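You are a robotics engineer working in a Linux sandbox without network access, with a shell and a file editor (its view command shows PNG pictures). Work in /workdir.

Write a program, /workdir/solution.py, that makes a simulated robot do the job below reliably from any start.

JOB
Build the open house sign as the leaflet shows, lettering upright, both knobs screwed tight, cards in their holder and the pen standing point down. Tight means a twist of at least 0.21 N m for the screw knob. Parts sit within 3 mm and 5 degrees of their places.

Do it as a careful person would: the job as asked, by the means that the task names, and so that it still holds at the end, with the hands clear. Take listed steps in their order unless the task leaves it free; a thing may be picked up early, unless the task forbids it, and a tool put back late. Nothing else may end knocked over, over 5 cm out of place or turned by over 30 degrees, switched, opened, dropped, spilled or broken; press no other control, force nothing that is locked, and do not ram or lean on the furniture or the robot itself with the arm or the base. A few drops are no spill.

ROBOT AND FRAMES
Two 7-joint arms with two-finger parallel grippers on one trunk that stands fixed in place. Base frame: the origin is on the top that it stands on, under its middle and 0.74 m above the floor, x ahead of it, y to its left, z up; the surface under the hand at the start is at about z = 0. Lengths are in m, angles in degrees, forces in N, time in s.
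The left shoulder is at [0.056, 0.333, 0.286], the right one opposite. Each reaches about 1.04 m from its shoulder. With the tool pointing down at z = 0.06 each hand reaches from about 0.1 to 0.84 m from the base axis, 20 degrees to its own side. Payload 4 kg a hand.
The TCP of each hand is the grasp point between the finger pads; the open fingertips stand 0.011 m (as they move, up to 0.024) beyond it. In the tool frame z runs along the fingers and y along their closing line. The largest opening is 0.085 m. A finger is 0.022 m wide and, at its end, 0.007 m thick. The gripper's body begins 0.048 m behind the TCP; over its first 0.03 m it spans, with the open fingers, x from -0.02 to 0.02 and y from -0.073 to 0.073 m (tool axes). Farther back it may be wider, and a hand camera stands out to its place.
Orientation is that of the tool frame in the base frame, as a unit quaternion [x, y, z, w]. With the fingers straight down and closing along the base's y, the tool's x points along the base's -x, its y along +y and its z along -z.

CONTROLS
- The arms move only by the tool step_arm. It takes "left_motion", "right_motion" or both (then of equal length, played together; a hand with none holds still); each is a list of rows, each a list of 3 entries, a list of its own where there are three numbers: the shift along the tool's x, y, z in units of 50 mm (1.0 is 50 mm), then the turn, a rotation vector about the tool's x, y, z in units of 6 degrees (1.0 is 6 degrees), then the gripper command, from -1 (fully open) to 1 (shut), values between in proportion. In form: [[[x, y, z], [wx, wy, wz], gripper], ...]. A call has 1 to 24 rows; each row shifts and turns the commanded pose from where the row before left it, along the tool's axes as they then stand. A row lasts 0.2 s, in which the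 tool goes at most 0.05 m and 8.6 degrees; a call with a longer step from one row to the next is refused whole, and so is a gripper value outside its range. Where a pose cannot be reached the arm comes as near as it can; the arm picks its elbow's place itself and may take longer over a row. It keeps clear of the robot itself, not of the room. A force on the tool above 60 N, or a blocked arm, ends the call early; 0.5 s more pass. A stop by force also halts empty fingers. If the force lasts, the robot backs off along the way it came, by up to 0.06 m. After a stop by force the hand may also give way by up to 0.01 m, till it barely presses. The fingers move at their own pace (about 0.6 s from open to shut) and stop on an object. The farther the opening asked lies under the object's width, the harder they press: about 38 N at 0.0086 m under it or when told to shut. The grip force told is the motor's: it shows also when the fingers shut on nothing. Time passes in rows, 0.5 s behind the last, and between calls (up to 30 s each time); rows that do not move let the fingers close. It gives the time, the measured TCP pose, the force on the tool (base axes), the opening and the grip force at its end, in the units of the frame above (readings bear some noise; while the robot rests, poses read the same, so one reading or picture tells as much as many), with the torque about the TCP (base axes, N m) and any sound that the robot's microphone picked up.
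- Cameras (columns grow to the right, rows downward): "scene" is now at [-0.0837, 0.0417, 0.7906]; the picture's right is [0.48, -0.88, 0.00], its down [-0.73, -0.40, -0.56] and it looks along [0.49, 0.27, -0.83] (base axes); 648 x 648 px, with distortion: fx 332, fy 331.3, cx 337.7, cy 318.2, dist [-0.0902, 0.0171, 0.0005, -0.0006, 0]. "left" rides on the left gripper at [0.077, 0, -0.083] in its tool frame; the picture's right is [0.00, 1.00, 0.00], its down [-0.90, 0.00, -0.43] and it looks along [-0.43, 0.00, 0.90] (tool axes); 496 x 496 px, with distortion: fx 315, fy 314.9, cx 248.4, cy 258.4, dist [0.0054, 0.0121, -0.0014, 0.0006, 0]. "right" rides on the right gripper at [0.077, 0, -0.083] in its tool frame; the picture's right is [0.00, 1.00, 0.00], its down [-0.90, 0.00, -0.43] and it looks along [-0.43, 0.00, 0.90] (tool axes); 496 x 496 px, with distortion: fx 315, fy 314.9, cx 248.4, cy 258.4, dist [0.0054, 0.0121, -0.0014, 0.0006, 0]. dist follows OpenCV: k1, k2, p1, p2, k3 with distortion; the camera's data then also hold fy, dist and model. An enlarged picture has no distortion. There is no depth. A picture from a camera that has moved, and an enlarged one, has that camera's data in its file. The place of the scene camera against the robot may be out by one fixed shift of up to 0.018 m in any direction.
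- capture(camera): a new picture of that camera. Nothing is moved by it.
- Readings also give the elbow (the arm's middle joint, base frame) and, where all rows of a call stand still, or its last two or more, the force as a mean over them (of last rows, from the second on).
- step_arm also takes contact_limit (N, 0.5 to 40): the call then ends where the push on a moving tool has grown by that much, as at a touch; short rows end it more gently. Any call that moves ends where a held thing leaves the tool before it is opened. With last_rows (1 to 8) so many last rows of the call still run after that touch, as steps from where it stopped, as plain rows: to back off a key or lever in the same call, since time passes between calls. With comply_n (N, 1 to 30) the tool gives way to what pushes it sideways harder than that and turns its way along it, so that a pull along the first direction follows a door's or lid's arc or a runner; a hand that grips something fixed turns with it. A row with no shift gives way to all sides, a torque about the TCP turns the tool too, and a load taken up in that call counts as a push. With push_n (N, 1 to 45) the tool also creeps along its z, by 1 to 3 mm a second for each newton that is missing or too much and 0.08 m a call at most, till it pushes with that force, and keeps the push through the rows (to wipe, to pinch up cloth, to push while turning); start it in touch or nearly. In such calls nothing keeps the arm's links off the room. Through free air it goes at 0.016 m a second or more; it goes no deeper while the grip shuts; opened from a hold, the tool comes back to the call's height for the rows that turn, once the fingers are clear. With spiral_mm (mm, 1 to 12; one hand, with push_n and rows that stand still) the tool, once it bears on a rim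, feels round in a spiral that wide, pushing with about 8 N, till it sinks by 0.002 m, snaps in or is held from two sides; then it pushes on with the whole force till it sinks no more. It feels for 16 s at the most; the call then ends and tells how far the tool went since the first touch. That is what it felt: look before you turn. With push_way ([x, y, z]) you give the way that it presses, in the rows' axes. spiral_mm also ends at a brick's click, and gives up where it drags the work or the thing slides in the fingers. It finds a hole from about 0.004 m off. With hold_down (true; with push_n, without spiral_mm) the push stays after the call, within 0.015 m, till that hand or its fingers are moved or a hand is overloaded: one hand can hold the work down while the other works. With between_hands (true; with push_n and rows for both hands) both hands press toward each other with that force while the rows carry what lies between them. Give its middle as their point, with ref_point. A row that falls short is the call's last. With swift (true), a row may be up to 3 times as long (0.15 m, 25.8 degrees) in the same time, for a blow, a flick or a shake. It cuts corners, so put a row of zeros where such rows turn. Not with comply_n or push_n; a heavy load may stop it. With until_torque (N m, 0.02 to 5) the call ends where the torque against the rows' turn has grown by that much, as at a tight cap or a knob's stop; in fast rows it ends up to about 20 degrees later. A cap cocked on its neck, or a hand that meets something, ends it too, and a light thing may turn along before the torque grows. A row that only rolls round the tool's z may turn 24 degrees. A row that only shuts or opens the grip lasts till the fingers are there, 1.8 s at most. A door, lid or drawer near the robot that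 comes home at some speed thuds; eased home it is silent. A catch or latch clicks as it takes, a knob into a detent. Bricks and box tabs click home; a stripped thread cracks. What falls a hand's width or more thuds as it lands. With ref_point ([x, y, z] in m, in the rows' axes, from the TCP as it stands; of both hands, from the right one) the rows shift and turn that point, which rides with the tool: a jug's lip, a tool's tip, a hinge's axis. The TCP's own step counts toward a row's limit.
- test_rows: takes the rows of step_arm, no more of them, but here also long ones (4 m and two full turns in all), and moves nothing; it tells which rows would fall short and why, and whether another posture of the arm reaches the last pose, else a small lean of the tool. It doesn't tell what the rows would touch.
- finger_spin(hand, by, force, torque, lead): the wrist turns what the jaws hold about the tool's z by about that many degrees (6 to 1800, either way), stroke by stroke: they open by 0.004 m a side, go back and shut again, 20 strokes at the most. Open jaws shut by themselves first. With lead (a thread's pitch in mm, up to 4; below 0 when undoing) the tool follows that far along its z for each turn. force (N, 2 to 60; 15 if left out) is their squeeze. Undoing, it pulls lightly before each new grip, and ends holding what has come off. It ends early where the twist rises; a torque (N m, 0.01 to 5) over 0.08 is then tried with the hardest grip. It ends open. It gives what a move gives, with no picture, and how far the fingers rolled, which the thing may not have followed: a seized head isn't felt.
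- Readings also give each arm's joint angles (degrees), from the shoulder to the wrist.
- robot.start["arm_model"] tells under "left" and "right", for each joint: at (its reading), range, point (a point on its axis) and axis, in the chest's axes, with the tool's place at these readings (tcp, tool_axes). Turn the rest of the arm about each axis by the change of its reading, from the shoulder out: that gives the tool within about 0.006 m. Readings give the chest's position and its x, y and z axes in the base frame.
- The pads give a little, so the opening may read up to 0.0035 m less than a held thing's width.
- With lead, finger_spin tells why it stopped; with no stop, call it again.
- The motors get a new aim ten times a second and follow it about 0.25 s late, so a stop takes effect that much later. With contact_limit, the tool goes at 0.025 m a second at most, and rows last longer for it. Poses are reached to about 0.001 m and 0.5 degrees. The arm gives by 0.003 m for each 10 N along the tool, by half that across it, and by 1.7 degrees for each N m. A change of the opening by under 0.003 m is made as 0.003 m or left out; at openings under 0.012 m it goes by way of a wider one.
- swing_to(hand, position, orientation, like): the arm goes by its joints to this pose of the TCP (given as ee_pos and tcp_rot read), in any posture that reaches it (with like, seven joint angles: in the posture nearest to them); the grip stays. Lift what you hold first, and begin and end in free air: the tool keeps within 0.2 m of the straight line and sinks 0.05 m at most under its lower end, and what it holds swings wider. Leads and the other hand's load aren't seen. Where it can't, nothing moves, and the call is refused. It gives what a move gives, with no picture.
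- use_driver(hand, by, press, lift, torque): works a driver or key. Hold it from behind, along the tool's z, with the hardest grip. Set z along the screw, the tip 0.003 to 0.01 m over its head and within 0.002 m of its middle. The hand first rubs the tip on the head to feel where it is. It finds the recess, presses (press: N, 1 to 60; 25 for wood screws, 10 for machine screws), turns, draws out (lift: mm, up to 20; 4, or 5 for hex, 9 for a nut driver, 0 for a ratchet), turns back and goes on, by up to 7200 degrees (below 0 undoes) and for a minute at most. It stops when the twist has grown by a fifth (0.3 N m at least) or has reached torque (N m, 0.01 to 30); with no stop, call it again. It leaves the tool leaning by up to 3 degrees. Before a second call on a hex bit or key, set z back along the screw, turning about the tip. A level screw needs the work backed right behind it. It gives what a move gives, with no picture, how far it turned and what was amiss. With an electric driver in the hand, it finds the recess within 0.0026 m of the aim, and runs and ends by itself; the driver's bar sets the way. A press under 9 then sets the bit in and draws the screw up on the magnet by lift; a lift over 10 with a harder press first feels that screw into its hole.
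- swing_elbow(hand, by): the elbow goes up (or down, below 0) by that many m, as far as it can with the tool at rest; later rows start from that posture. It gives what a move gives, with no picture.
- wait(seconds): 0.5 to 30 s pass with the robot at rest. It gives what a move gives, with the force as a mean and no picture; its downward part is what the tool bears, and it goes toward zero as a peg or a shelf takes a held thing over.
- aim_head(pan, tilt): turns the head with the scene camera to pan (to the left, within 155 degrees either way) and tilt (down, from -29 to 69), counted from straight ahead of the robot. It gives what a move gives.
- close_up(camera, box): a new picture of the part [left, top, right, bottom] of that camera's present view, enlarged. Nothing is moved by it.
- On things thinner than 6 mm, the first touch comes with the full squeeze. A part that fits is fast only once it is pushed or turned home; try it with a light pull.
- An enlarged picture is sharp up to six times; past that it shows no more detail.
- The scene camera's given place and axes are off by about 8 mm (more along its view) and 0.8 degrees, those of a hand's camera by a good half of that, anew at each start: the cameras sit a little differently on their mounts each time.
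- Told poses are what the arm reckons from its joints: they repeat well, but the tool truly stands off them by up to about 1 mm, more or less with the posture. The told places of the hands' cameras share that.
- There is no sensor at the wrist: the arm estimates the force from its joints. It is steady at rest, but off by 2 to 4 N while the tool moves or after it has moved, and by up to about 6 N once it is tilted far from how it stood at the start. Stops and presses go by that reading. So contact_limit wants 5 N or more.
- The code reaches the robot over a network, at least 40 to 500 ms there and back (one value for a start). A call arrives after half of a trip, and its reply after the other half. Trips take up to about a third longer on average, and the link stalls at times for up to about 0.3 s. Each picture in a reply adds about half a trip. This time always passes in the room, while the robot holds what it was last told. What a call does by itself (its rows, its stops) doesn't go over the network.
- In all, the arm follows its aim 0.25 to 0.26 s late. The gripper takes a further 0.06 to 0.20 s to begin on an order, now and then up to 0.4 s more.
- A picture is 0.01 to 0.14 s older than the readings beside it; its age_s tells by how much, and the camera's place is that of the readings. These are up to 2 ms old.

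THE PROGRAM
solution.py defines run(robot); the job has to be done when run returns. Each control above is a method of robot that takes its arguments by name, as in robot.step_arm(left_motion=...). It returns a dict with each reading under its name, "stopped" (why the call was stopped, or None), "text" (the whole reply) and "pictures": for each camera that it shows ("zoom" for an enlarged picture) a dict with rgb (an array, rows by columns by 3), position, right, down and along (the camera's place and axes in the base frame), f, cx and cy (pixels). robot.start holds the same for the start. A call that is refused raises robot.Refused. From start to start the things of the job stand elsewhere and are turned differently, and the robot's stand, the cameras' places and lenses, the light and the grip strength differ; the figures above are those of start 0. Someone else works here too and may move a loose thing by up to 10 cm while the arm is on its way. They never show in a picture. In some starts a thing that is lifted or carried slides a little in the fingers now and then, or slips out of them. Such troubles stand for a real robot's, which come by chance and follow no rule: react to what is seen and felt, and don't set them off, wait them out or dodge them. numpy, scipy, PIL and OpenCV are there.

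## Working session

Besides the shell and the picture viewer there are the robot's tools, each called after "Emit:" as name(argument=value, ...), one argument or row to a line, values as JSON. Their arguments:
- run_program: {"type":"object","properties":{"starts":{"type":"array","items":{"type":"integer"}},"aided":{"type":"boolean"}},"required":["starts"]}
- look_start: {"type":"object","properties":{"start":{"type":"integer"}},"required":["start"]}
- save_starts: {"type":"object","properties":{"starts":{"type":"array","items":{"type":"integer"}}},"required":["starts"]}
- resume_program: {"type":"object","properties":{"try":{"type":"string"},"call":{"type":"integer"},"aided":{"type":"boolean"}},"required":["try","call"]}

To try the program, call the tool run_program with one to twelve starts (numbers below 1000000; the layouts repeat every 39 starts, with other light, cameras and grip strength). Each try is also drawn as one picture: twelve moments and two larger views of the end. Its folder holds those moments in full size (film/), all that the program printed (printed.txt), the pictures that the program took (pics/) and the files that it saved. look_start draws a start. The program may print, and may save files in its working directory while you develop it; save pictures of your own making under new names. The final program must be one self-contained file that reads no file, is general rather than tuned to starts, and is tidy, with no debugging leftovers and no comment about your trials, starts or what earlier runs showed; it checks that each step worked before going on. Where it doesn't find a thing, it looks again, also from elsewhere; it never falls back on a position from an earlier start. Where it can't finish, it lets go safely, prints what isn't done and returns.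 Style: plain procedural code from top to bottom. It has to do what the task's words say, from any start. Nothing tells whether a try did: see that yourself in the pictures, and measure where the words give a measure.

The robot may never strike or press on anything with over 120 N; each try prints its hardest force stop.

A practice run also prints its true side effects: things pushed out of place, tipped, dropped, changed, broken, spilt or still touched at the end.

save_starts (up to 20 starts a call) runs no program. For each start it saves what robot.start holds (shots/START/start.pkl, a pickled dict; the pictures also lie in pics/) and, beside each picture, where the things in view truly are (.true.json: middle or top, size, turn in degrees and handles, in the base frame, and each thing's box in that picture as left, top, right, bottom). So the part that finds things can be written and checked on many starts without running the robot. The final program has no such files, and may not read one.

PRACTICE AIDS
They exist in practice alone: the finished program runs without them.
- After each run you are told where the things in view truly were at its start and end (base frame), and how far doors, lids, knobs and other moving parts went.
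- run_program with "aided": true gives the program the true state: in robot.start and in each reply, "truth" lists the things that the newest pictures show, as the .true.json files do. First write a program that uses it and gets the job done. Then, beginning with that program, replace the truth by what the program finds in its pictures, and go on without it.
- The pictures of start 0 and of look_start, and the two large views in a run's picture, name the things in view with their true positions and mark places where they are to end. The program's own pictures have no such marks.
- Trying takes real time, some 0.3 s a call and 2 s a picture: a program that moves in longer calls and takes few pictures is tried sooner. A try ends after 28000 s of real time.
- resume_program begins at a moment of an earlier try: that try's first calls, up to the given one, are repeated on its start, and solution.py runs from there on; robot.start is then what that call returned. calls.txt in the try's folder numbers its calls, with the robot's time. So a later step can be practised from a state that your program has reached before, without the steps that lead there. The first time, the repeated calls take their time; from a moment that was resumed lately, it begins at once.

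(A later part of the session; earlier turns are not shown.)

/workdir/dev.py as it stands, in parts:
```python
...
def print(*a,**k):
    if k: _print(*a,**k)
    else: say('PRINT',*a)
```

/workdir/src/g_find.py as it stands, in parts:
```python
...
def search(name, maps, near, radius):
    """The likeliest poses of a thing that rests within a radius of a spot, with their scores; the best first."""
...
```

```bash
cd /workdir && cat dev.py dry.py dd.sh ev.py sm.py lg
```

```text
# ================= development hooks
import pickle, time, os, traceback
OUT=open('log.txt','w'); np.set_printoptions(precision=2,suppress=True,linewidth=220)
DEV=dict(calls=0,truth=[],n=0,pics=0)
TRUE={'first post':'grooved post','second post':'grooved post','green strip':'green sign strip','red panel':'red sign panel','blue strip':'blue sign strip','rail':'cap rail','first knob':'screw knob','second knob':'screw knob','holder':'card holder','cards':'business card pack','pen':'guest pen','base':'sign base'}
def say(*a): print('%3d %5.1f'%(DEV['calls'],hand['readings']['t']),*a,file=OUT,flush=True)
def brief(name,pose):
    k=things[name]['kind']; m=apply(pose,k['middle']+([0,0,0.001] if 'post' in name else 0))
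    s='(%.4f %.4f %.4f y%.1f t%.1f)'%(*m,heading(pose[:3,1] if abs(pose[2,2])>.8 else pose[:3,2]),angle(pose[:3,2],Z))
    c=[t for t in DEV['truth'] if t['name']==TRUE.get(name)]
    if c:
        t=min(c,key=lambda t:norm(m-t['centre'])); s+=' err%s T[y%g t%g]'%(((m-t['centre'])*1e3).round(1),t['yaw'],t['tilt'])
    return s
def mm(T): return (offset(T)*[1e3,1e3,1e3,1,1,1]).round(1)
class Spy:
    def __init__(s,r): s.r=r; s.start=r.start; s.Refused=r.Refused
    def __getattr__(s,k):
        def f(**a):
            try: out=getattr(s.r,k)(**a)
            except s.r.Refused as e: DEV['calls']+=1; say('REFUSED',k,e); raise
            DEV['calls']+=1
            if out.get('truth'): DEV['truth']=out['truth']
            if k=='close_up': DEV['pics']+=1
            if out.get('stopped'): say('   stop:',k,'contact' if 'as much as was asked' in out['stopped'] else out['stopped'][:110],'F',out.get('left_wrist_force'),'w',out.get('left_grip_width'))
            if k=='finger_spin': say('   spin:',out.get('fingers rolled'),out['left_ee_pos'],out['left_ft_torque'])
            if k.startswith('swing'): say('   swing',hand['readings']['left_joint angles'],'->',out['left_joint angles'])
            snd=[v for kk,v in out.items() if 'sound' in kk or 'heard' in kk]
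            if snd: say('   SOUND',snd)
            return out
        return f
def hook(name,after=None,before=None):
    f=globals()[name]
    def g(*a,**k):
        if before: before(*a,**k)
        t=time.process_time()
        try: r=f(*a,**k)
        except Trouble as e:
            if not getattr(e,'said',0): say('TROUBLE in',name,':',e); e.said=1
            raise
        DEV['dt']=time.process_time()-t
        if after: after(r,*a,**k)
        return r
    globals()[name]=g
_make_view=make_view
VIEWS={}
def make_view(picture,camera,blind):
    v=_make_view(picture,camera,blind); v['id']=DEV['calls']; VIEWS[v['id']]=(camera,[b.astype(np.float32) for b in blind],dict(lenses[camera])); return v
def state():
    return dict(things={n:{k:v for k,v in t.items() if k!='kind'} for n,t in things.items()},clutter=list(clutter),hand={k:v for k,v in hand.items() if k not in('robot','readings')},width=hand['readings']['left_grip_width'],truth=DEV['truth'],call=DEV['calls'],lenses={k:dict(v) for k,v in lenses.items()})
REC=[]; DEV['depth']=0
def show_fit(r,name,guesses,views,sigma,reach,axes=None,hosts=()):
    if len(views)<4: say('   fit',name,'pic',views[0]['id'],'n',len(guesses),'sh %.2f p %.2f'%(r['share'],r['paint']),brief(name,r['pose']),'amiss %.2f'%r['amiss'] if hosts else '')
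    REC.append(dict(state(),what='fit',name=name,result=r,guesses=guesses,views=[v['id'] for v in views],sigma=sigma,reach=reach,axes=axes,hosts=hosts))
def bf_after(*a): DEV['depth']=0; show_fit(*a)
hook('best_fit',bf_after,lambda *a:DEV.update(depth=1))
hook('fit_thing',lambda r,name,guess,*a:DEV['depth'] or show_fit(r,name,[guess],*a))
hook('spot',lambda r,name,*a:say('spot',name,r and brief(name,things[name]['pose']),'%.1fs'%DEV['dt']))
hook('calibrate',lambda r,c,v,*a:len(v)==1 or say('calibrate %.2f'%r,c,mm(lenses[c]['error']),brief('base',things['base']['pose']) if things['base']['pose'] is not None else ''))
def tl(T): return '(%.3f %.3f %.3f lean %.0f cam %.0f)'%(*T[:3,3],angle(T[:3,2],-Z),heading(T[:3,0]))
def plan_after(r,name,goals,onward):
    say('plan',name,'cost %.1f'%r['cost'],'tool',tl(r['tool']),'grasp',mm(things[name]['kind']['grasps'][r['grasp']])[:3],'to',r['place']['pose'][:3,3].round(3).tolist(),'t%.0f'%angle(r['place']['pose'][:3,2],Z),'%.1fs'%DEV['dt'])
hook('plan_move',plan_after,lambda name,goals,onward:REC.append(dict(state(),what='plan',name=name,goals=goals)))
def ml_before(*a): DEV['within']=hand['load'][1]
hook('measure_load',lambda r,*a:say('load moved',mm(hand['load'][1]@inv(DEV['within'])),'host shift',mm(inv(tool_pose())@r@tool_pose()),'w',hand['readings']['left_grip_width']),ml_before)
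hook('lower_into',lambda r,*a:say('lowered short %.1f'%(r*1e3),'feel',a[2]*1e3,'off',((tool_pose()@hand['load'][1])[:2,3]-a[1][:2,3])*1e3,tl(tool_pose()),'F',hand['readings']['left_wrist_force']))
hook('bring',None,lambda name,*a:(say('=== bring',name),REC.append(dict(state(),what='bring',name=name))))
hook('set_opening',lambda r,w:say('grip %.3f -> %.4f'%(w,r),hand['readings']['left_finger_force']))
hook('in_place',lambda r,name,goals:things[name]['moved'] and say('in place' if r else 'NOT IN PLACE',name,mm(inv(min(goals,key=lambda g:norm(g['pose'][:3,3]-things[name]['pose'][:3,3]))['pose'])@things[name]['pose'])))
for _n in ('take','put','move','route','locate','inspect'): hook(_n)
_run=run
def resume(robot):
    import glob
    d,call=open('/workdir/resume.txt').read().split(); d=glob.glob('/workdir/runs/'+d+'*')[0]
    r=[r for r in pickle.load(open(d+'/rec.pkl','rb'))[0] if r['call']==int(call) and r['what'] in('bring','plan')][0]
    first=pickle.load(open(d+'/first.pkl','rb')); pickle.dump(first,open('first.pkl','wb'))
    kit=make_kit(); things.update({n:dict({'tight':False}|t,kind=kit[n],doubts=0.0,done=n in ORDER[:ORDER.index(r['name'])] and t['moved']) for n,t in r['things'].items()})
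    clutter[:]=r['clutter']; lenses.update(r['lenses']); hand.update({'way out':[]}|r['hand'],robot=robot,readings=robot.start)
    robot.start=dict(robot.start,pictures=first); DEV['calls']=int(call)
    try: build()
    except Trouble as e: say('STOPPED',e)
    follow([raised(hand['aim'], 0.38)], contact_limit=20)
def run(robot):
    try:
        if robot.start['t']>0: resume(Spy(robot))
        else: pickle.dump(robot.start['pictures'],open('first.pkl','wb')); _run(Spy(robot))
    except Exception: traceback.print_exc(file=OUT); OUT.flush(); raise
    finally:
        T={}
        for cam in ('left','scene'):
            for t in robot.capture(camera=cam).get('truth',[]): T[t['name'],tuple(t['centre'])]=t
        pickle.dump(list(T.values()),open('end.pkl','wb'))
        pickle.dump((REC,VIEWS),open('rec.pkl','wb')); say('END cpu %.0f pics %d'%(time.process_time(),DEV['pics']))
_print=print
def print(*a,**k):
    if k: _print(*a,**k)
    else: say('PRINT',*a)
# dry run of planning and moving with perfect sight: python dry.py seed layouts...
exec(open('/workdir/off.py').read())
import traceback
KIT=make_kit(); W={}; LOG=[]; V='-v' in sys.argv
def truth(s):
    th={}
    for c in ['scene','left','right']:
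        for t in json.load(open(f'/workdir/shots/{s}/pics/000_{c}.true.json'))['things']: th[(t['name'],tuple(t['centre']))]=t
    return lambda n:[t for k,t in sorted(th.items()) if k[0]==n]
def centred(name,R,c): return frame(np.array(c)-R[:3,:3]@KIT[name]['middle'],R[:3,:3])
def world(s,rng):
    g=truth(s); B=np.array(g('guest pen')[0]['centre'])*[1,1,0]+[-.13,.235,0]
    w={'mat':frame(B+[.06,0,0]),'base':frame(B+[0,0,.034]),'rail':frame(B+[.135,0,.02]),'first post':frame(B+[.16,.21,.026]),'second post':frame(B+[.16,.3,.026])@turn(Z,180),
       'red panel':frame(B+[.095,.255,.008]),'green strip':frame(B+[.03,.255,.008]),'blue strip':frame(B+[-.035,.255,.008]),'pen':frame(B+[.13,-.235,.008])}
    L=(g('sign leaflet') or [dict(centre=B+[.32,0,.133],yaw=-90)])[0]
    w['leaflet']=centred('leaflet',turn(Z,L['yaw']+90)@turn(Y,31),np.array(L['centre'])-[0.018,0,0])
    for n,t in zip(('first knob','second knob'),g('screw knob')*2): w[n]=centred(n,turn(Z,rng.uniform(0,360))@turn(X,t['tilt']),t['centre'])
    for n in ('first knob','second knob'):
        if not g('sign leaflet') and w[n][0,3]>B[0]+.19:
            c=apply(w[n],KIT[n]['middle']); t=angle(w[n][:3,2],Z); w[n]=centred(n,turn(Z,rng.uniform(-50,50)+180*rng.integers(2))@turn(X,t),c)
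            w['leaflet']=about(w['leaflet'][:3,3],turn(Z,rng.uniform(-6,6)))@w['leaflet']
            d=apply(inv(w['leaflet'])@w[n],np.vstack(KIT[n]['lumps']))[:,0].max()+.001
            w['leaflet']=shifted(w['leaflet'],X*d/w['leaflet'][0,0])
    for n,tn in (('holder','card holder'),('cards','business card pack')):
        t=g(tn)[0]; w[n]=centred(n,turn(Z,t['yaw']+90)@turn(Y,t['tilt']),t['centre'])
    cl=[solid([-.004,-.004,0],[.004,.004,.021],frame(B+[x,-.18,0])) for x in(-.03,.045)]+[solid([-.018,-.056,0],[.018,.056,.021],frame(B+[.045,-.285,0])),solid([-.06,-.075,0],[.06,.075,.15],frame(B+[.17,-.6,0]))]
    return w,cl
class Fake:
    class Refused(Exception): pass
    def __init__(s,T): s.T=T; s.w=WIDEST; s.held=None; s.t=0; s.spins=0; s.start=s.read(); s.bad=set()
    def read(s,stopped=None):
        return {'left_ee_pos':s.T[:3,3].tolist(),'left_tcp_rot':Rotation.from_matrix(s.T[:3,:3]).as_quat().tolist(),'left_grip_width':s.w,'stopped':stopped,'left_joint angles':[0]*7,'t':s.t}
    def step_arm(s,left_motion,**o):
        path=[]
        for d,r,g in left_motion:
            assert norm(np.array(d))<=1.001 and (norm(np.array(r))*6<=8.6)
            s.T=s.T@nudge(np.r_[np.array(d)*.05,np.array(r)*6]); path.append(s.T); s.t+=0.2 if 'contact_limit' not in o else max(.2,norm(np.array(d))*2)
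            want=(1-g)/2*WIDEST
            if g==1 and not s.held: s.held=(DEV['name'],things[DEV['name']]['gripped']); s.w=things[s.held[0]]['width']; DEV['picks']+=1
            if g<1: s.held=None; s.w=want
            if s.held: W[s.held[0]]=s.T@s.held[1]
        s.t+=.5; path=np.array(path); j=joints_for(path)
        lim=np.array([[-360,-128,-147,-360,-119,-174],[360,128,147,360,119,174]])
        if ((j<lim[0])|(j>lim[1])).any() or not np.allclose(tools_for(j),path,atol=2e-3): s.bad.add('JOINTS %s %s'%(DEV['name'],j[np.argmax(((j<lim[0])|(j>lim[1])).any(1))].round()))
        if 'contact_limit' in o and s.held and DEV['seat'] is not None: path=path[(path@s.held[1])[:,2,3]>DEV['seat']]
        for lab,sol in [('robot',ROBOT_BODY),('walls',walls()),('racks',racks()),('clutter',DEV['cl'])]+[(n,placed(W[n],KIT[n]['hull'])) for n in W if n!=DEV['name']]:
            if len(path) and clearance(path,balls_at(s.w),sol).min()<0: s.bad.add('HIT %s on %s %s w%.3f in %s'%(DEV['name'],lab,path[np.argmin(clearance(path,balls_at(s.w),sol))][:3,3].round(3),s.w,'/'.join(f.name+str(f.lineno) for f in traceback.extract_stack()[-4:-2])))
        if 'contact_limit' in o and s.held and DEV['seat'] is not None:
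            dz=DEV['seat']-W[s.held[0]][2,3]
            if dz>0: s.T=shifted(s.T,dz*Z); W[s.held[0]]=s.T@s.held[1]; return s.read('contact')
        return s.read()
    def wait(s,seconds): s.t+=seconds; return s.read()
    def finger_spin(s,**a):
        dz=W[DEV['name']][2,3]-.191; s.T=shifted(s.T,-dz*Z); W[DEV['name']][2,3]=.191; s.held=None; return s.read('torque asked')
DEV={}
def inspect(name): things[name].update(pose=W[name].copy(),sure=True); note_rack(name); return True
confirm=inspect
def measure_load(hosts=()):
    things[hand['load'][0]]['pose']=W[hand['load'][0]].copy(); return np.zeros(3)
def find_sign_again(): pass
def park_right_arm(): pass
def survey():
    for n in things: things[n]['pose']=W[n].copy(); note_rack(n)
    clutter[:]=DEV['cl']
    for n in LOOSE: locate(n)
_lower,_bring,_plan,_release=lower_into,bring,plan_move,release
def lower_into(place,seat):
    DEV['seat']=place['pose'][2,3]+.0082*place['axial']; r=_lower(place,seat); DEV['seat']=None; return r
def bring(name,*a): DEV['name']=name; _bring(name,*a)
def plan_move(name,goals,onward):
    first=not onward; r=_plan(name,goals,onward)
    if first:
        DEV['costs'].append('%s:%.0f'%(''.join(w[0] for w in name.split()) if ' ' in name else name[:3],r['cost']))
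        if V: _print(name,'cost %.1f'%r['cost'],r['tool'][:3,3],'lean %.0f cam %.0f'%(angle(r['tool'][:3,2],-Z),heading(r['tool'][:3,0])),r['place']['pose'][:3,3],'t%.0f'%angle(r['place']['pose'][:3,2],Z))
    return r
_print=print
def print(*a): LOG.append(' '.join(map(str,a)))
def dry(s,seed,change=None):
    rng=np.random.default_rng([s,seed]); w,cl=world(s,rng); W.clear(); W.update(w); LOG.clear(); things.clear(); clutter.clear()
    DEV.update(cl=cl,picks=0,name='',seat=None,costs=[])
    if change: change(rng)
    st=pickle.load(open('/workdir/shots/%d/start.pkl'%s,'rb')); robot=Fake(frame(st['left_ee_pos'],Rotation.from_quat(st['left_tcp_rot']).as_matrix())); t=time.time()
    try: run(robot)
    except Exception: traceback.print_exc()
    ok=all(things[n]['done'] for n in ORDER)
    _print(s,'OK' if ok else 'FAIL','picks',DEV['picks'],'t %.0f cpu %.0f'%(robot.t,time.time()-t),' '.join(c for c in DEV['costs'] if float(c.split(':')[1])>12),sorted(robot.bad)[:3] or '',sorted(set(LOG)) or '',flush=True)
_mk=make_kit
def make_kit(): return KIT
if __name__=='__main__':
    args=[int(a) for a in sys.argv[1:] if a!='-v']
    for s in args[1:] or range(39): dry(s,args[0])
#!/bin/bash
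# dd.sh seed layouts...
seed=$1; shift; a=(); b=(); i=0
for x in "$@"; do if (( i % 2 )); then b+=($x); else a+=($x); fi; i=$((i+1)); done
export OMP_NUM_THREADS=1 OPENBLAS_NUM_THREADS=1
cd /workdir; python dry.py $seed ${a[@]} > /tmp/d0.txt 2>&1 & python dry.py $seed ${b[@]} > /tmp/d1.txt 2>&1; wait; cat /tmp/d0.txt /tmp/d1.txt | sort -n | cut -c1-200
# replay of recorded vision events: python ev.py RUN [name filter] [first id]
__name__='x'; exec(open('/workdir/bs.py').read())
openrun(sys.argv[1]); old=int(RUN.split('/')[-1][:3])<24
FILT=sys.argv[2] if len(sys.argv)>2 else ''
groups={}
for r in REC:
    if r['what']=='fit' and r['views'][0]>sorted(VIEWS)[7 if old else 9] and len(r['views'])<4: groups.setdefault(tuple(r['views']),[]).append(r)
LENS={}
if old:
    fn='/tmp/lens_%s.pkl'%RUN.split('/')[-1]
    if not glob.glob(fn):
        argv=sys.argv; sys.argv=argv[:2]; src=open('bs2.py').read(); exec(src[:src.index('for n in LOOSE')].split('\n',1)[1]); sys.argv=argv
        pickle.dump({k:dict(v,doubt=0.002) for k,v in lenses.items()},open(fn,'wb'))
    LENS=pickle.load(open(fn,'rb'))
settle=lambda:None; check_load=lambda:None
_fit=fit_thing; LAST=[]
def fit_thing(*a,**k): r=_fit(*a,**k); LAST.append(r); return r
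for ids,rs in groups.items():
    r=rs[0]; name=r['name']
    if FILT not in name or (len(sys.argv)>3 and ids[0]!=int(sys.argv[3])): continue
    restore(r); lenses.update(LENS); views=[view_at(i) for i in ids]
    for t in things.values(): t.setdefault('goals',[]); t.setdefault('done',False)
    thing=things[name]; truth=r['truth']
    for k in range(REC.index(r) if 0 else 0): pass
    if thing['pose'] is None: continue
    if old:
        for n,t in things.items():   # true places for the others
            if t['pose'] is not None and 'post' in n and n!=name and t['moved'] and over('base',t['pose'][None,:2,3])[0]>0:
                s=np.sign((t['pose'][:3,3]-things['base']['pose'][:3,3])@things['base']['pose'][:3,1])
                t['pose']=things['base']['pose']@frame([POST_X,s*POST_Y,0])@turn(Z,90+90*s)
        if name in ORDER and thing['moved']: thing['goals']=goals_for(name)
    both_views=lambda *a:views[-2:]; look=lambda *a:views[0]
    e0=err(name,thing['pose'],truth); LAST.clear(); t0=time.process_time(); extra=''
    if r['axes'] is not None:
        what='load'; hosts=[h for h in r['hosts'] if h!='rail']
        try: c=measure_load(hosts); extra='corr %s amiss %.2f'%((offset(inv(thing['pose'])@c@thing['pose'])*[1e3,1e3,1e3,1,1,1]).round(1)[[0,1,2,5]],LAST[0]['amiss']) if hosts else ''
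        except Trouble as e: extra='TROUBLE %s %.2f'%(e,LAST[0]['amiss'])
        ok=True
    elif len(ids)==1: what='conf'; ok=confirm(name)
    else: what='insp' if thing['sure'] else 'INSP'; ok=inspect(name,views[:-2])
    f=[x for x in LAST if np.allclose(x['pose'],thing['pose'])]; f=f[-1] if f else max(LAST,key=lambda x:x['score'])
    e=err(name,f['pose'],truth)
    if e is None: continue
    dy=wrap(heading(f['pose'][:3,1] if abs(f['pose'][2,2])>.8 else f['pose'][:3,2])-e[2]['yaw'])
    dy=0 if name in('pen',) or 'knob' in name and f['pose'][2,2]>.8 else wrap(dy-90*('knob' in name)) if 'knob' in name or 'post' in name else wrap(2*dy)/2
    bad=norm(e[0])>2.2 or (abs(e[1])>3.5 and 'knob' not in name) or abs(e[1])>10
    print('%s %s %3d %-11s %s sh %.2f p %.2f n%4d e0 %5.1f err %s tilt %5.1f yaw %6.1f %s %s %.1fs'%(RUN.split('/')[-1][:3]+'_'+RUN.split('start')[-1],what,ids[0],name,'ok ' if ok else 'NO ',f['share'],f['paint'],f['points'],norm(e0[0]),e[0].round(1),e[1],dy,extra,'BAD' if bad else '',time.process_time()-t0),flush=True)
    if len(sys.argv)>3:
        thing['pose']=f['pose']; names=[name]+[h for h in r['hosts']]
        tile([overlay(v,[(things[n]['kind'],into_camera(v)@things[n]['pose'],screens(v,n)) for n in names],1,5) for v in views],len(views),'a.png',640); print(e[2])
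        for x in sorted(LAST,key=lambda x:-x['score'])[:8]: print('   ',brief(name,x['pose']),'sh %.2f p %.2f sc %.2f'%(x['share'],x['paint'],x['score']))
# summary of runs: python sm.py 021 [022 ...] or a range 021-032
import sys,glob,pickle,re,numpy as np
ids=[]
for a in sys.argv[1:]:
    ids+=['%03d'%i for i in range(int(a.split('-')[0]),int(a.split('-')[-1])+1)]
for i in ids:
  for d in glob.glob('/workdir/runs/'+i+'_*'):
    try: L=open(d+'/log.txt').read().split('\n')
    except OSError: print(d,'no log'); continue
    out=[]
    for l in L:
        if re.search('TROUBLE|Stopped|STOPPED|SOUND|REFUSED|Error|stop: (?!step_arm contact|finger_spin the twist)|Traceback|PRINT (?!.*trying again)',l): out.append('    '+re.sub(r' +',' ',l)[:150])
    picks=sum('grip 0.000' in l for l in L); low=sum('lowered' in l for l in L)
    verdict=''
    try:
        T=pickle.load(open(d+'/end.pkl','rb')); B=[np.array(t['centre']) for t in T if t['name']=='sign base'][0]*[1,1,0]
        G={'grooved post':[(.035,-.098,.109),(.035,.098,.109)],'green sign strip':[(.035,0,.049)],'red sign panel':[(.035,0,.107)],'blue sign strip':[(.035,0,.165)],'cap rail':[(.035,0,.186)],'screw knob':[(.035,-.098,.21),(.035,.098,.21)],'card holder':[(-.03,.04,.041)],'business card pack':[(-.03,.04,.057)],'guest pen':[(-.03,-.075,.08)]}
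        bad=[];worst=0;wt=0
        for n,gs in G.items():
            for g in gs:
                c=[t for t in T if t['name']==n]
                if not c: bad.append(n+'?'); continue
                t=min(c,key=lambda t:np.linalg.norm(t['centre']-B-g)); e=np.linalg.norm(t['centre']-B-g)*1e3
                a=max(t['tilt'],0 if n in('screw knob','guest pen') else abs((t['yaw']+180)%180-90))
                if e>3 or a>5: bad.append('%s %.0fmm %.0fdeg'%(n,e,a))
                else: worst=max(worst,e); wt=max(wt,a)
        verdict=('OK' if not bad else 'BAD '+'; '.join(bad[:4]))+' worst %.1fmm %.0fdeg'%(worst,wt)
    except Exception as e: verdict='(no truth)'
    print(d.split('/')[-1],[l for l in L if 'END' in l],'picks',picks,'lowerings',low,verdict)
    print('\n'.join(out[:7]+['    ... %d more'%(len(out)-8)]*(len(out)>8)+out[7:][-1:]))
#!/bin/bash
# lg RUN [from_call] [to_call]; of a run of fits on one picture only the last is shown
d=$(ls -d /workdir/runs/$1 /workdir/runs/$1* 2>/dev/null | head -1); [ -d /workdir/runs/$1 ] && d=/workdir/runs/$1
awk -v a=${2:-24} -v b=${3:-99999} '($1+0>=a && $1+0<=b) || $1+0==0' $d/log.txt | grep -v " swing " | awk '{ if ($3=="fit") { if (h!="" && $1!=k) print h; h=$0; k=$1 } else { if (h!="") print h; h=""; print } } END { if (h!="") print h }' | sed -e 's/; the commanded pose is now.* F / F /' -e 's/  */ /g' | cut -c1-170
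```

```bash
cd /workdir && for d in runs/02[1-4]_*; do grep -H -n -i "left the\|slipped\|leaves the\|SOUND" $d/log.txt | cut -c1-230; done | sed 's/runs\///; s/\/log.txt//' | grep -v PRINT | head -60
```

```text
023_start51:60: 81 150.2    stop: step_arm stopped in row 9 (left hand): the held thing left the tool; the commanded pose is now the measured one F [-1.4, -0.3, 1.5] w 0.0
023_start51:61: 81 150.2    SOUND ['thud']
023_start51:62: 82 153.7 TROUBLE in move : the arm was stopped: stopped in row 9 (left hand): the held thing left the tool; the commanded pose is now the measured one
023_start51:252:385 768.0    stop: step_arm stopped in row 4 (left hand): the held thing left the tool; the commanded pose is now the measured one F [-0.1, -0.5, 1.2] w 0.0
023_start51:253:385 768.0    SOUND ['thud']
023_start51:254:386 770.3 TROUBLE in move : the arm was stopped: stopped in row 4 (left hand): the held thing left the tool; the commanded pose is now the measured one
023_start51:275:416 809.6    SOUND ['thud']
023_start54:80:118 218.5    stop: step_arm stopped in row 3 (left hand): the held thing left the tool; the commanded pose is now the measured one F [0.1, -0.4, -1.4] w 0.0
023_start54:81:119 221.0 TROUBLE in move : the arm was stopped: stopped in row 3 (left hand): the held thing left the tool; the commanded pose is now the measured one
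023_start66:225:345 534.7    stop: step_arm stopped in row 4 (left hand): the held thing left the tool; the commanded pose is now the measured one F [0.0, 0.0, -0.6] w 0.0
023_start66:226:346 537.2 TROUBLE in move : the arm was stopped: stopped in row 4 (left hand): the held thing left the tool; the commanded pose is now the measured one
023_start7:137:201 302.6    stop: step_arm stopped in row 4 (left hand): the held thing left the tool; the commanded pose is now the measured one F [0.7, 0.5, 0.4] w 0.0
023_start7:138:201 302.6    SOUND ['thud']
023_start7:139:202 304.9 TROUBLE in move : the arm was stopped: stopped in row 4 (left hand): the held thing left the tool; the commanded pose is now the measured one
024_start51:127:162 281.8    stop: step_arm stopped in row 17 (left hand): the held thing left the tool; the commanded pose is now the measured one F [0.5, -0.6, 3.2] w 0.0
024_start51:128:163 286.7 TROUBLE in move : the arm was stopped: stopped in row 17 (left hand): the held thing left the tool; the commanded pose is now the measured one
024_start54:157:220 350.4    stop: step_arm stopped in row 3 (left hand): the held thing left the tool; the commanded pose is now the measured one F [0.7, -1.0, -0.2] w 0.0
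024_start54:158:221 353.0 TROUBLE in move : the arm was stopped: stopped in row 3 (left hand): the held thing left the tool; the commanded pose is now the measured one
024_start66:81:111 211.1    stop: step_arm stopped in row 2 (left hand): the held thing left the tool; the commanded pose is now the measured one F [1.7, 0.2, -0.1] w 0.0
024_start66:82:112 213.2 TROUBLE in move : the arm was stopped: stopped in row 2 (left hand): the held thing left the tool; the commanded pose is now the measured one
024_start66:127:184 318.8    stop: step_arm stopped in row 4 (left hand): the held thing left the tool; the commanded pose is now the measured one F [2.7, -0.6, -0.9] w 0.0
024_start66:128:184 318.8    SOUND ['thud']
024_start66:129:185 321.0 TROUBLE in move : the arm was stopped: stopped in row 4 (left hand): the held thing left the tool; the commanded pose is now the measured one
024_start67:162:234 461.1    stop: step_arm stopped in row 3 (left hand): the held thing left the tool; the commanded pose is now the measured one F [0.5, 1.3, -1.7] w 0.0
024_start67:163:235 464.1 TROUBLE in move : the arm was stopped: stopped in row 3 (left hand): the held thing left the tool; the commanded pose is now the measured one
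024_start67:190:268 522.3    stop: step_arm stopped in row 2 (left hand): the held thing left the tool; the commanded pose is now the measured one F [-0.6, 0.6, 0.8] w 0.0
024_start67:191:269 530.9 TROUBLE in lower_into : the green strip has slipped out of the fingers
024_start67:302:413 775.2    stop: step_arm stopped in row 11 (left hand): the held thing left the tool; the commanded pose is now the measured one F [-0.8, 0.3, -1.0] w 0.0
024_start67:303:413 775.2    SOUND ['thud']
024_start67:304:414 779.5 TROUBLE in move : the arm was stopped: stopped in row 11 (left hand): the held thing left the tool; the commanded pose is now the measured one
024_start67:373:512 944.2    SOUND ['thud']grep: runs/022_start28/log.txt: No such file or directory
```

```bash
cd /workdir && cat tr.py off.py bs.py sj.py | head -150; ls runs/024_start54; head -c 1500 runs/024_start54/calls.txt
```

```text
# truth of named things over a run: python tr.py RUN from to name...
import sys,pickle,glob
d=glob.glob('/workdir/runs/'+sys.argv[1]+'*')[0]; R,V=pickle.load(open(d+'/rec.pkl','rb')); last=None
for r in R:
    if int(sys.argv[2])<=r['call']<=int(sys.argv[3]):
        s=' | '.join('%s %s y%g t%g'%(t['name'].split()[-1],' '.join('%.0f'%(c*1e3) for c in t['centre']),t['yaw'],t['tilt']) for t in r['truth'] if any(n in t['name'] for n in sys.argv[4:]))
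        if s!=last: print(r['call'],s); last=s
# offline helpers: exec(open('off.py').read())
import glob
for f in sorted(glob.glob('/workdir/src/[a-z]_*.py')): exec(compile(open(f).read(),f,'exec'))
import pickle,json,sys,time
from PIL import Image
np.set_printoptions(precision=3,suppress=True,linewidth=200)
hand.update(load=None)
def loadpic(path):
    p=json.load(open(path[:-4]+'.json')); p['rgb']=np.array(Image.open(path).convert('RGB')); return p
def rgb_of(view): return (view['image']*5)**2-10
def overlay(view,items,scale=1,step=4):
    rgb=rgb_of(view)
    im=np.clip(rgb*(220/np.percentile(rgb,99))*(0.6+0.4*view['open'][...,None]),0,255).astype(np.uint8)
    im=cv2.resize(im,None,fx=scale,fy=scale,interpolation=cv2.INTER_CUBIC)
    for model,M,screens in items:
        pts,_=edge_points(view,model,M,screens,step)
        for u,v in (project(view,apply(M,pts))+0.5)*scale-0.5: cv2.circle(im,(int(u*16),int(v*16)),10,(0,255,255),-1,cv2.LINE_AA,4)
    return im
def show_all(view,scale=1,step=4):
    return overlay(view,[(t['kind'],into_camera(view)@t['pose'],screens(view,n)) for n,t in things.items() if t['pose'] is not None],scale,step)
def tile(ims,cols,out,size=None):
    if size: ims=[cv2.resize(m,(size,size),interpolation=cv2.INTER_AREA) for m in ims]
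    h,w=ims[0].shape[:2]; W=np.zeros((h*((len(ims)+cols-1)//cols),w*cols,3),np.uint8)
    for i,m in enumerate(ims): W[h*(i//cols):h*(i//cols+1),w*(i%cols):w*(i%cols+1)]=m
    Image.fromarray(W).save(out)
def brief(name,pose):
    k=things[name]['kind']; m=apply(pose,k['middle'])
    return '(%.4f %.4f %.4f yaw %.1f tilt %.1f)'%(*m,heading(pose[:3,1]),angle(pose[:3,2],Z))
KIT=None
def openrun(d):
    global RUN,REC,PICS,KIT,VIEWS
    RUN=(glob.glob('/workdir/runs/'+d) or sorted(glob.glob('/workdir/runs/'+d+'*')))[0]; REC,VIEWS=pickle.load(open(RUN+'/rec.pkl','rb'))
    ids=[int(l.split()[0]) for l in open(RUN+'/calls.txt') if 'close_up' in l]
    files=sorted(glob.glob(RUN+'/pics/*_zoom.png'),key=lambda f:int(f.split('/')[-1].split('_')[0]))
    PICS=dict(zip(ids[::-1],files[::-1]))
    KIT=KIT or make_kit()
def restore(r):
    hand['aim']=np.eye(4)
    things.clear(); things.update({n:dict(t,kind=KIT[n]) for n,t in r['things'].items()})
    clutter[:]=r['clutter']; lenses.update({k:dict(v) for k,v in r['lenses'].items()}); hand.update(r['hand']); hand['readings']={'left_grip_width':r['width']}
def view_at(i):
    cam,blind,lens=VIEWS[i]; keep=lenses.get(cam); lenses[cam]=lens
    v=make_view(loadpic(PICS[i]),cam,blind); v['id']=i; lenses[cam]=keep or lens; return v
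def fits(i): return [r for r in REC if r['what']=='fit' and i in r['views']]
def shot(i,k=-1,others=False):
    r=fits(i)[k]; restore(r); v=view_at(i); things[r['name']]['pose']=r['result']['pose']
    names=[n for n in things if things[n]['pose'] is not None] if others else [r['name'],*r['hosts']]
    im=overlay(v,[(things[n]['kind'],into_camera(v)@things[n]['pose'],screens(v,n)) for n in names],1,6)
    cv2.putText(im,'%d %.2f'%(i,r['result']['share']),(5,30),0,1,(255,255,0),2); return im
# survey benchmark: python bs.py [runs]
exec(open('/workdir/off.py').read())
TRUE={'first post':'grooved post','second post':'grooved post','green strip':'green sign strip','red panel':'red sign panel','blue strip':'blue sign strip','rail':'cap rail','first knob':'screw knob','second knob':'screw knob','holder':'card holder','cards':'business card pack','pen':'guest pen','base':'sign base','leaflet':'sign leaflet'}
def err(name,pose,truth):
    k=things[name]['kind']; m=apply(pose,k['middle']+([0,0,0.001] if 'post' in name else 0)); c=[t for t in truth if t['name']==TRUE.get(name)]
    if not c: return None
    t=min(c,key=lambda t:norm(m-t['centre'])); return (m-t['centre'])*1e3,angle(pose[:3,2],Z)-t['tilt'],t
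def truth0():
    T={}
    for r in REC:
        if r['what']=='bring': break
        for t in r['truth']:
            if not any(u['name']==t['name'] and norm(np.array(u['centre'])-t['centre'])<0.02 for u in T.values()): T[len(T)]=t
    return list(T.values())
def fresh():
    things.clear(); things.update({n:dict(kind=k,pose=None,rack=[],sure=False,moved=False,tight=False,done=False,doubts=0.0,goals=[]) for n,k in KIT.items()}); clutter[:]=[]
def replay_survey(quiet=False):
    ids=sorted(VIEWS); fresh(); T=truth0()
    far=[view_at(i) for i in ids[:3]]; near=[view_at(i) for i in ids[3:6]]; head=[view_at(i) for i in ids[6:8]]
    globals()['look_around']=lambda n:far
    calibrate_hand_camera()
    def report(tag):
        out=[]
        for n in list(things)[1:]:
            
            e=things[n]['pose'] is not None and err(n,things[n]['pose'],T)
            out.append('%s %s'%(n.replace('first ','').replace('second ','')[:4],'NONE' if e is False else '?' if e is None else '%.1f'%norm(e[0])+('/%.0f'%e[1])*int(abs(e[1])>9)))
        if not quiet: print(RUN[-11:],tag,' '.join(out),flush=True)
    for name in list(things)[2:]:
        spot(name,far,things['mat']['pose'][:3,3],0.5); note_rack(name)
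    report('')
    return far,near,head,T,report
if __name__=='__main__':
    for d in sys.argv[1:] or [d[5:] for d in sorted(glob.glob('runs/02[13]_*'))]:
        openrun(d); replay_survey()
# all views of the fits made at some calls: python sj.py RUN size id...
exec(open('/workdir/off.py').read())
openrun(sys.argv[1]); ims=[]
for i in map(int,sys.argv[3:]):
    r=fits(i)[-1]
    for k in r['views']:
        restore(r); v=view_at(k); things[r['name']]['pose']=r['result']['pose']
        im=overlay(v,[(things[n]['kind'],into_camera(v)@things[n]['pose'],screens(v,n)) for n in [r['name'],*r['hosts']]],1,6)
        cv2.putText(im,'%d %.2f'%(k,r['result']['share']),(5,30),0,1,(255,255,0),2); ims.append(im)
tile(ims,min(len(ims),3 if len(ims) in(5,6,9) else 4),'/workdir/a.png',int(sys.argv[2]))
calls.txt
end.pkl
film
film.png
first.pkl
log.txt
pics
printed.txt
rec.pkl
solution.py
1 3.8 s step_arm
2 5.0 s step_arm
3 10.4 s step_arm
4 15.8 s step_arm
5 18.0 s step_arm
6 20.1 s swing_to
7 21.1 s wait
8 21.2 s close_up
9 25.9 s step_arm
10 27.0 s wait
11 27.1 s close_up
12 32.3 s step_arm
13 33.4 s wait
14 33.5 s close_up
15 37.1 s step_arm
16 39.1 s swing_to
17 40.2 s wait
18 40.3 s close_up
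19 40.5 s close_up
20 40.7 s close_up
21 40.9 s close_up
22 58.4 s step_arm
23 59.5 s wait
24 59.6 s close_up
25 64.7 s step_arm
26 65.8 s wait
27 65.9 s close_up
28 70.9 s step_arm
29 72.0 s wait
30 72.1 s close_up
31 76.2 s step_arm
32 80.8 s step_arm
33 81.9 s wait
34 82.0 s close_up
35 84.9 s step_arm
36 86.0 s wait
37 86.1 s close_up
38 86.2 s close_up
39 92.1 s step_arm
40 94.4 s step_arm
41 95.5 s wait
42 95.6 s close_up
43 98.8 s step_arm
44 99.9 s wait
45 100.0 s close_up
46 100.2 s close_up
47 105.9 s step_arm
48 109.7 s step_arm
49 110.8 s wait
50 110.9 s close_up
51 114.0 s step_arm
52 116.0 s swing_to
53 117.1 s wait
54 117.2 s close_up
55 117.4 s close_up
56 119.7 s step_arm
57 122.9 s step_arm
58 124.0 s wait
59 124.1 s close_up
60 127.3 s step_arm
61 129.8 s swing_to
62 130.9 s wait
63 131.0 s close_up
64 131.1 s close_up
65 137.7 s step_arm
66 138.8 s wait
67 138.9 s close_up
68 139.8 s step_arm
69 140.6 s step_arm
70 142.9 s step_arm
71 144.2 s step_arm
72 145.3 s step_arm
73 146.6 s step_arm
74 152.0 s step_arm
75 154.2 s step_arm
76 155.6 s step_arm
77 156.7 s wait
78 156.8 s close_up
79 156.9 s close_up
80 160.0 s step_arm
81 161.1 s wait
82 162.
```

```bash
cd /workdir && for s in "023_start51 66 84" "023_start51 370 392" "023_start54 105 122" "023_start66 332 348" "023_start7 188 204" "024_start51 150 165" "024_start54 208 222" "024_start66 100 114" "024_start66 172 186" "024_start67 222 236" "024_start67 255 270" "024_start67 398 416"; do set -- $s; echo "## $1"; ./lg $1 $2 $3 | grep -E "plan|grip 0.000|stop:|load moved" | cut -c1-150; done; grep -c "grip 0.000" runs/02[34]_*/log.txt | sed 's/runs.//; s/.log.txt//' | tr '\n' ' '
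```

```text
## 023_start51
 71 130.3 plan second knob cost 22.6 tool (0.520 0.406 0.035 lean 20 cam -139) grasp [ 0. 17.5 19.3] to [0.275, 0.067, 0.023] t90 7.4s
 74 141.9 plan second knob cost 18.4 tool (0.520 0.406 0.035 lean 20 cam -138) grasp [ 0. 17.5 19.3] to [0.275, 0.067, 0.023] t90 0.0s
 78 147.8 grip 0.000 -> 0.0299 40.9
 81 150.2 stop: step_arm stopped in row 9 (left hand): the held thing left the tool F [-1.4, -0.3, 1.5] w 0.0
## 023_start51
373 750.3 plan second knob cost 0.0 tool (0.266 0.050 0.047 lean 0 cam -58) grasp [ 0. 0. 39.] to [0.329, 0.438, 0.191] t0 0.5s
378 758.4 plan second knob cost -4.0 tool (0.266 0.050 0.047 lean 0 cam -58) grasp [ 0. 0. 39.] to [0.329, 0.438, 0.191] t0 0.5s
382 764.9 grip 0.000 -> 0.0299 41.0
385 768.0 stop: step_arm stopped in row 4 (left hand): the held thing left the tool F [-0.1, -0.5, 1.2] w 0.0
## 023_start54
106 193.7 plan second knob cost 38.3 tool (0.529 0.378 0.032 lean 26 cam 6) grasp [0. 8.5 7.3] to [0.149, 0.78, 0.015] t90 5.5s
113 212.9 plan second knob cost 34.1 tool (0.529 0.378 0.032 lean 26 cam 5) grasp [0. 8.5 7.3] to [0.149, 0.78, 0.015] t90 0.2s
117 218.5 grip 0.000 -> 0.0320 28.0
118 218.5 stop: step_arm stopped in row 3 (left hand): the held thing left the tool F [0.1, -0.4, -1.4] w 0.0
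## 023_start66
336 523.4 plan blue strip cost 3.7 tool (0.208 0.645 0.050 lean 0 cam 88) grasp [ 0. 0. 42.] to [0.28, 0.39, 0.15] t0 0.1s
339 527.9 plan blue strip cost -0.5 tool (0.208 0.644 0.050 lean 0 cam 89) grasp [ 0. 0. 42.] to [0.28, 0.39, 0.15] t0 0.1s
343 533.5 grip 0.000 -> 0.0064 24.9
345 534.7 stop: step_arm stopped in row 4 (left hand): the held thing left the tool F [0.0, 0.0, -0.6] w 0.0
## 023_start7
191 289.2 plan green strip cost 6.5 tool (0.325 0.639 0.050 lean 9 cam 90) grasp [ 0. -6. 42.] to [0.331, 0.39, 0.034] t0 0.1s
194 294.5 plan green strip cost 2.2 tool (0.325 0.639 0.050 lean 9 cam 90) grasp [ 0. -6. 42.] to [0.331, 0.39, 0.034] t0 0.1s
198 299.9 grip 0.000 -> 0.0060 23.9
201 302.6 stop: step_arm stopped in row 4 (left hand): the held thing left the tool F [0.7, 0.5, 0.4] w 0.0
## 024_start51
155 273.7 plan second knob cost 0.9 tool (0.188 0.184 0.030 lean 45 cam -16) grasp [-0. 15.6 30.5] to [0.265, 0.05, 0.008] t0 0.0s
159 279.7 grip 0.000 -> 0.0299 40.5
162 281.8 stop: step_arm stopped in row 17 (left hand): the held thing left the tool F [0.5, -0.6, 3.2] w 0.0
## 024_start54
212 341.2 plan green strip cost 5.9 tool (0.325 0.690 0.050 lean 9 cam 90) grasp [ 0. -6. 42.] to [0.33, 0.44, 0.034] t0 0.1s
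215 345.3 plan green strip cost 1.8 tool (0.324 0.689 0.050 lean 9 cam 90) grasp [ 0. -6. 42.] to [0.33, 0.44, 0.034] t0 0.0s
219 350.4 grip 0.000 -> 0.0061 26.9
220 350.4 stop: step_arm stopped in row 3 (left hand): the held thing left the tool F [0.7, -1.0, -0.2] w 0.0
## 024_start66
105 203.9 plan first knob cost 1.3 tool (0.397 0.063 0.039 lean 38 cam 30) grasp [ 0. 16.5 28.4] to [0.215, 0.07, 0.008] t0 0.0s
109 209.9 grip 0.000 -> 0.0300 25.9
111 211.1 stop: step_arm stopped in row 2 (left hand): the held thing left the tool F [1.7, 0.2, -0.1] w 0.0
## 024_start66
177 310.5 plan second knob cost 1.3 tool (0.396 0.064 0.039 lean 38 cam 30) grasp [ 0. 16.5 28.4] to [0.215, 0.15, 0.008] t0 0.0s
181 316.3 grip 0.000 -> 0.0296 25.6
184 318.8 stop: step_arm stopped in row 4 (left hand): the held thing left the tool F [2.7, -0.6, -0.9] w 0.0
## 024_start67
225 443.8 plan green strip cost 8.2 tool (0.275 0.601 0.050 lean 9 cam -90) grasp [ 0. 6. 42.] to [0.28, 0.341, 0.034] t0 0.1s
229 454.4 plan green strip cost 3.6 tool (0.275 0.602 0.050 lean 9 cam -90) grasp [ 0. 6. 42.] to [0.28, 0.341, 0.034] t0 0.0s
233 461.1 grip 0.000 -> 0.0060 30.8
234 461.1 stop: step_arm stopped in row 3 (left hand): the held thing left the tool F [0.5, 1.3, -1.7] w 0.0
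## 024_start67
261 510.7 load moved [ 0.4 -0. 0.1 -0. -0.1 0. ] host shift [-0. 0.2 0.1 0. -0. -0.1] w 0.006
267 522.3 load moved [ 0.1 0. 0.3 -0.1 -0. -0. ] host shift [0. 0. 0. 0. 0. 0.] w 0.006
268 522.3 stop: step_arm stopped in row 2 (left hand): the held thing left the tool F [-0.6, 0.6, 0.8] w 0.0
## 024_start67
401 754.3 plan first knob cost 0.1 tool (0.367 0.022 0.043 lean 0 cam -95) grasp [ 0. 0. 35.] to [0.28, 0.439, 0.192] t0 0.4s
406 764.3 plan first knob cost -4.0 tool (0.366 0.022 0.043 lean 0 cam -95) grasp [ 0. 0. 35.] to [0.28, 0.439, 0.192] t0 0.3s
410 772.0 grip 0.000 -> 0.0296 31.4
413 775.2 stop: step_arm stopped in row 11 (left hand): the held thing left the tool F [-0.8, 0.3, -1.0] w 0.0
023_start0:12 023_start40:0 023_start41:9 023_start51:13 023_start54:3 023_start55:9 023_start59:6 023_start64:15 023_start66:16 023_start67:6 023_start7:6 023_start72:17 024_start0:18 024_start40:2 024_start41:15 024_start51:14 024_start54:6 024_start55:16 024_start59:7 024_start64:15 024_start66:17 024_start67:21 024_start7:0 024_start72:15 
```

```bash
cd /workdir && for d in runs/024_*; do echo "$d: $(grep 'load moved' $d/log.txt | python3 -c "
import sys,re
out=[]
for l in sys.stdin:
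    v=[float(x) for x in re.search(r'load moved \[([^\]]*)\]',l).group(1).split()]
    if max(map(abs,v[:3]))>2 or max(map(abs,v[3:]))>3: out.append(l.split()[0]+':'+str(v).replace(', ',' '))
print(' '.join(out))")"; done | cut -c1-600
```

```text
runs/024_start0: 456:[9.7 0.1 8.4 0.1 -4.1 -0.1] 550:[4.7 -0.1 2.8 -0.0 24.9 0.1] 559:[-7.4 0.1 3.5 0.1 -34.6 -0.0]
runs/024_start40: 
runs/024_start41: 509:[-2.6 0.5 0.5 0.1 -0.0 0.0]
runs/024_start51: 78:[2.7 -0.2 -3.2 0.0 29.3 0.0] 139:[2.2 0.0 1.7 0.0 0.5 0.0] 229:[0.3 -0.3 2.3 -0.1 -0.1 -0.2] 498:[-2.4 -0.3 -0.2 -0.2 6.5 0.1]
runs/024_start54: 79:[-6.0 -0.3 5.6 0.0 -0.8 0.0]
runs/024_start55: 145:[-5.4 -0.5 1.8 0.0 11.1 0.1] 171:[-5.8 -0.3 4.7 0.0 10.3 -0.0] 318:[-0.8 -0.6 2.2 -0.1 -0.4 -0.1] 555:[-1.3 -0.6 -2.9 -0.3 -1.1 -0.1] 585:[-2.0 -0.5 0.8 -0.2 7.2 -0.6]
runs/024_start59: 267:[9.9 0.1 -0.8 -0.3 0.2 -0.1] 274:[-2.3 0.0 -0.1 0.0 4.2 -0.0] 284:[-15.0 0.0 3.8 0.0 15.6 0.0] 296:[12.6 -0.3 -1.2 0.5 3.2 -0.0]
runs/024_start64: 
runs/024_start66: 252:[2.8 0.1 6.7 0.0 -20.1 -0.0]
runs/024_start67: 312:[-4.8 -0.1 -0.5 0.1 -0.1 -0.0] 500:[7.0 0.1 13.7 -0.0 -30.5 -0.0] 563:[4.2 -0.1 -1.7 -0.0 -11.8 -0.1]
runs/024_start7: 
runs/024_start72: 78:[-5.4 -0.3 6.1 -0.0 10.6 -0.0] 350:[3.4 -0.8 -1.8 -0.4 -0.1 -0.3]
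```

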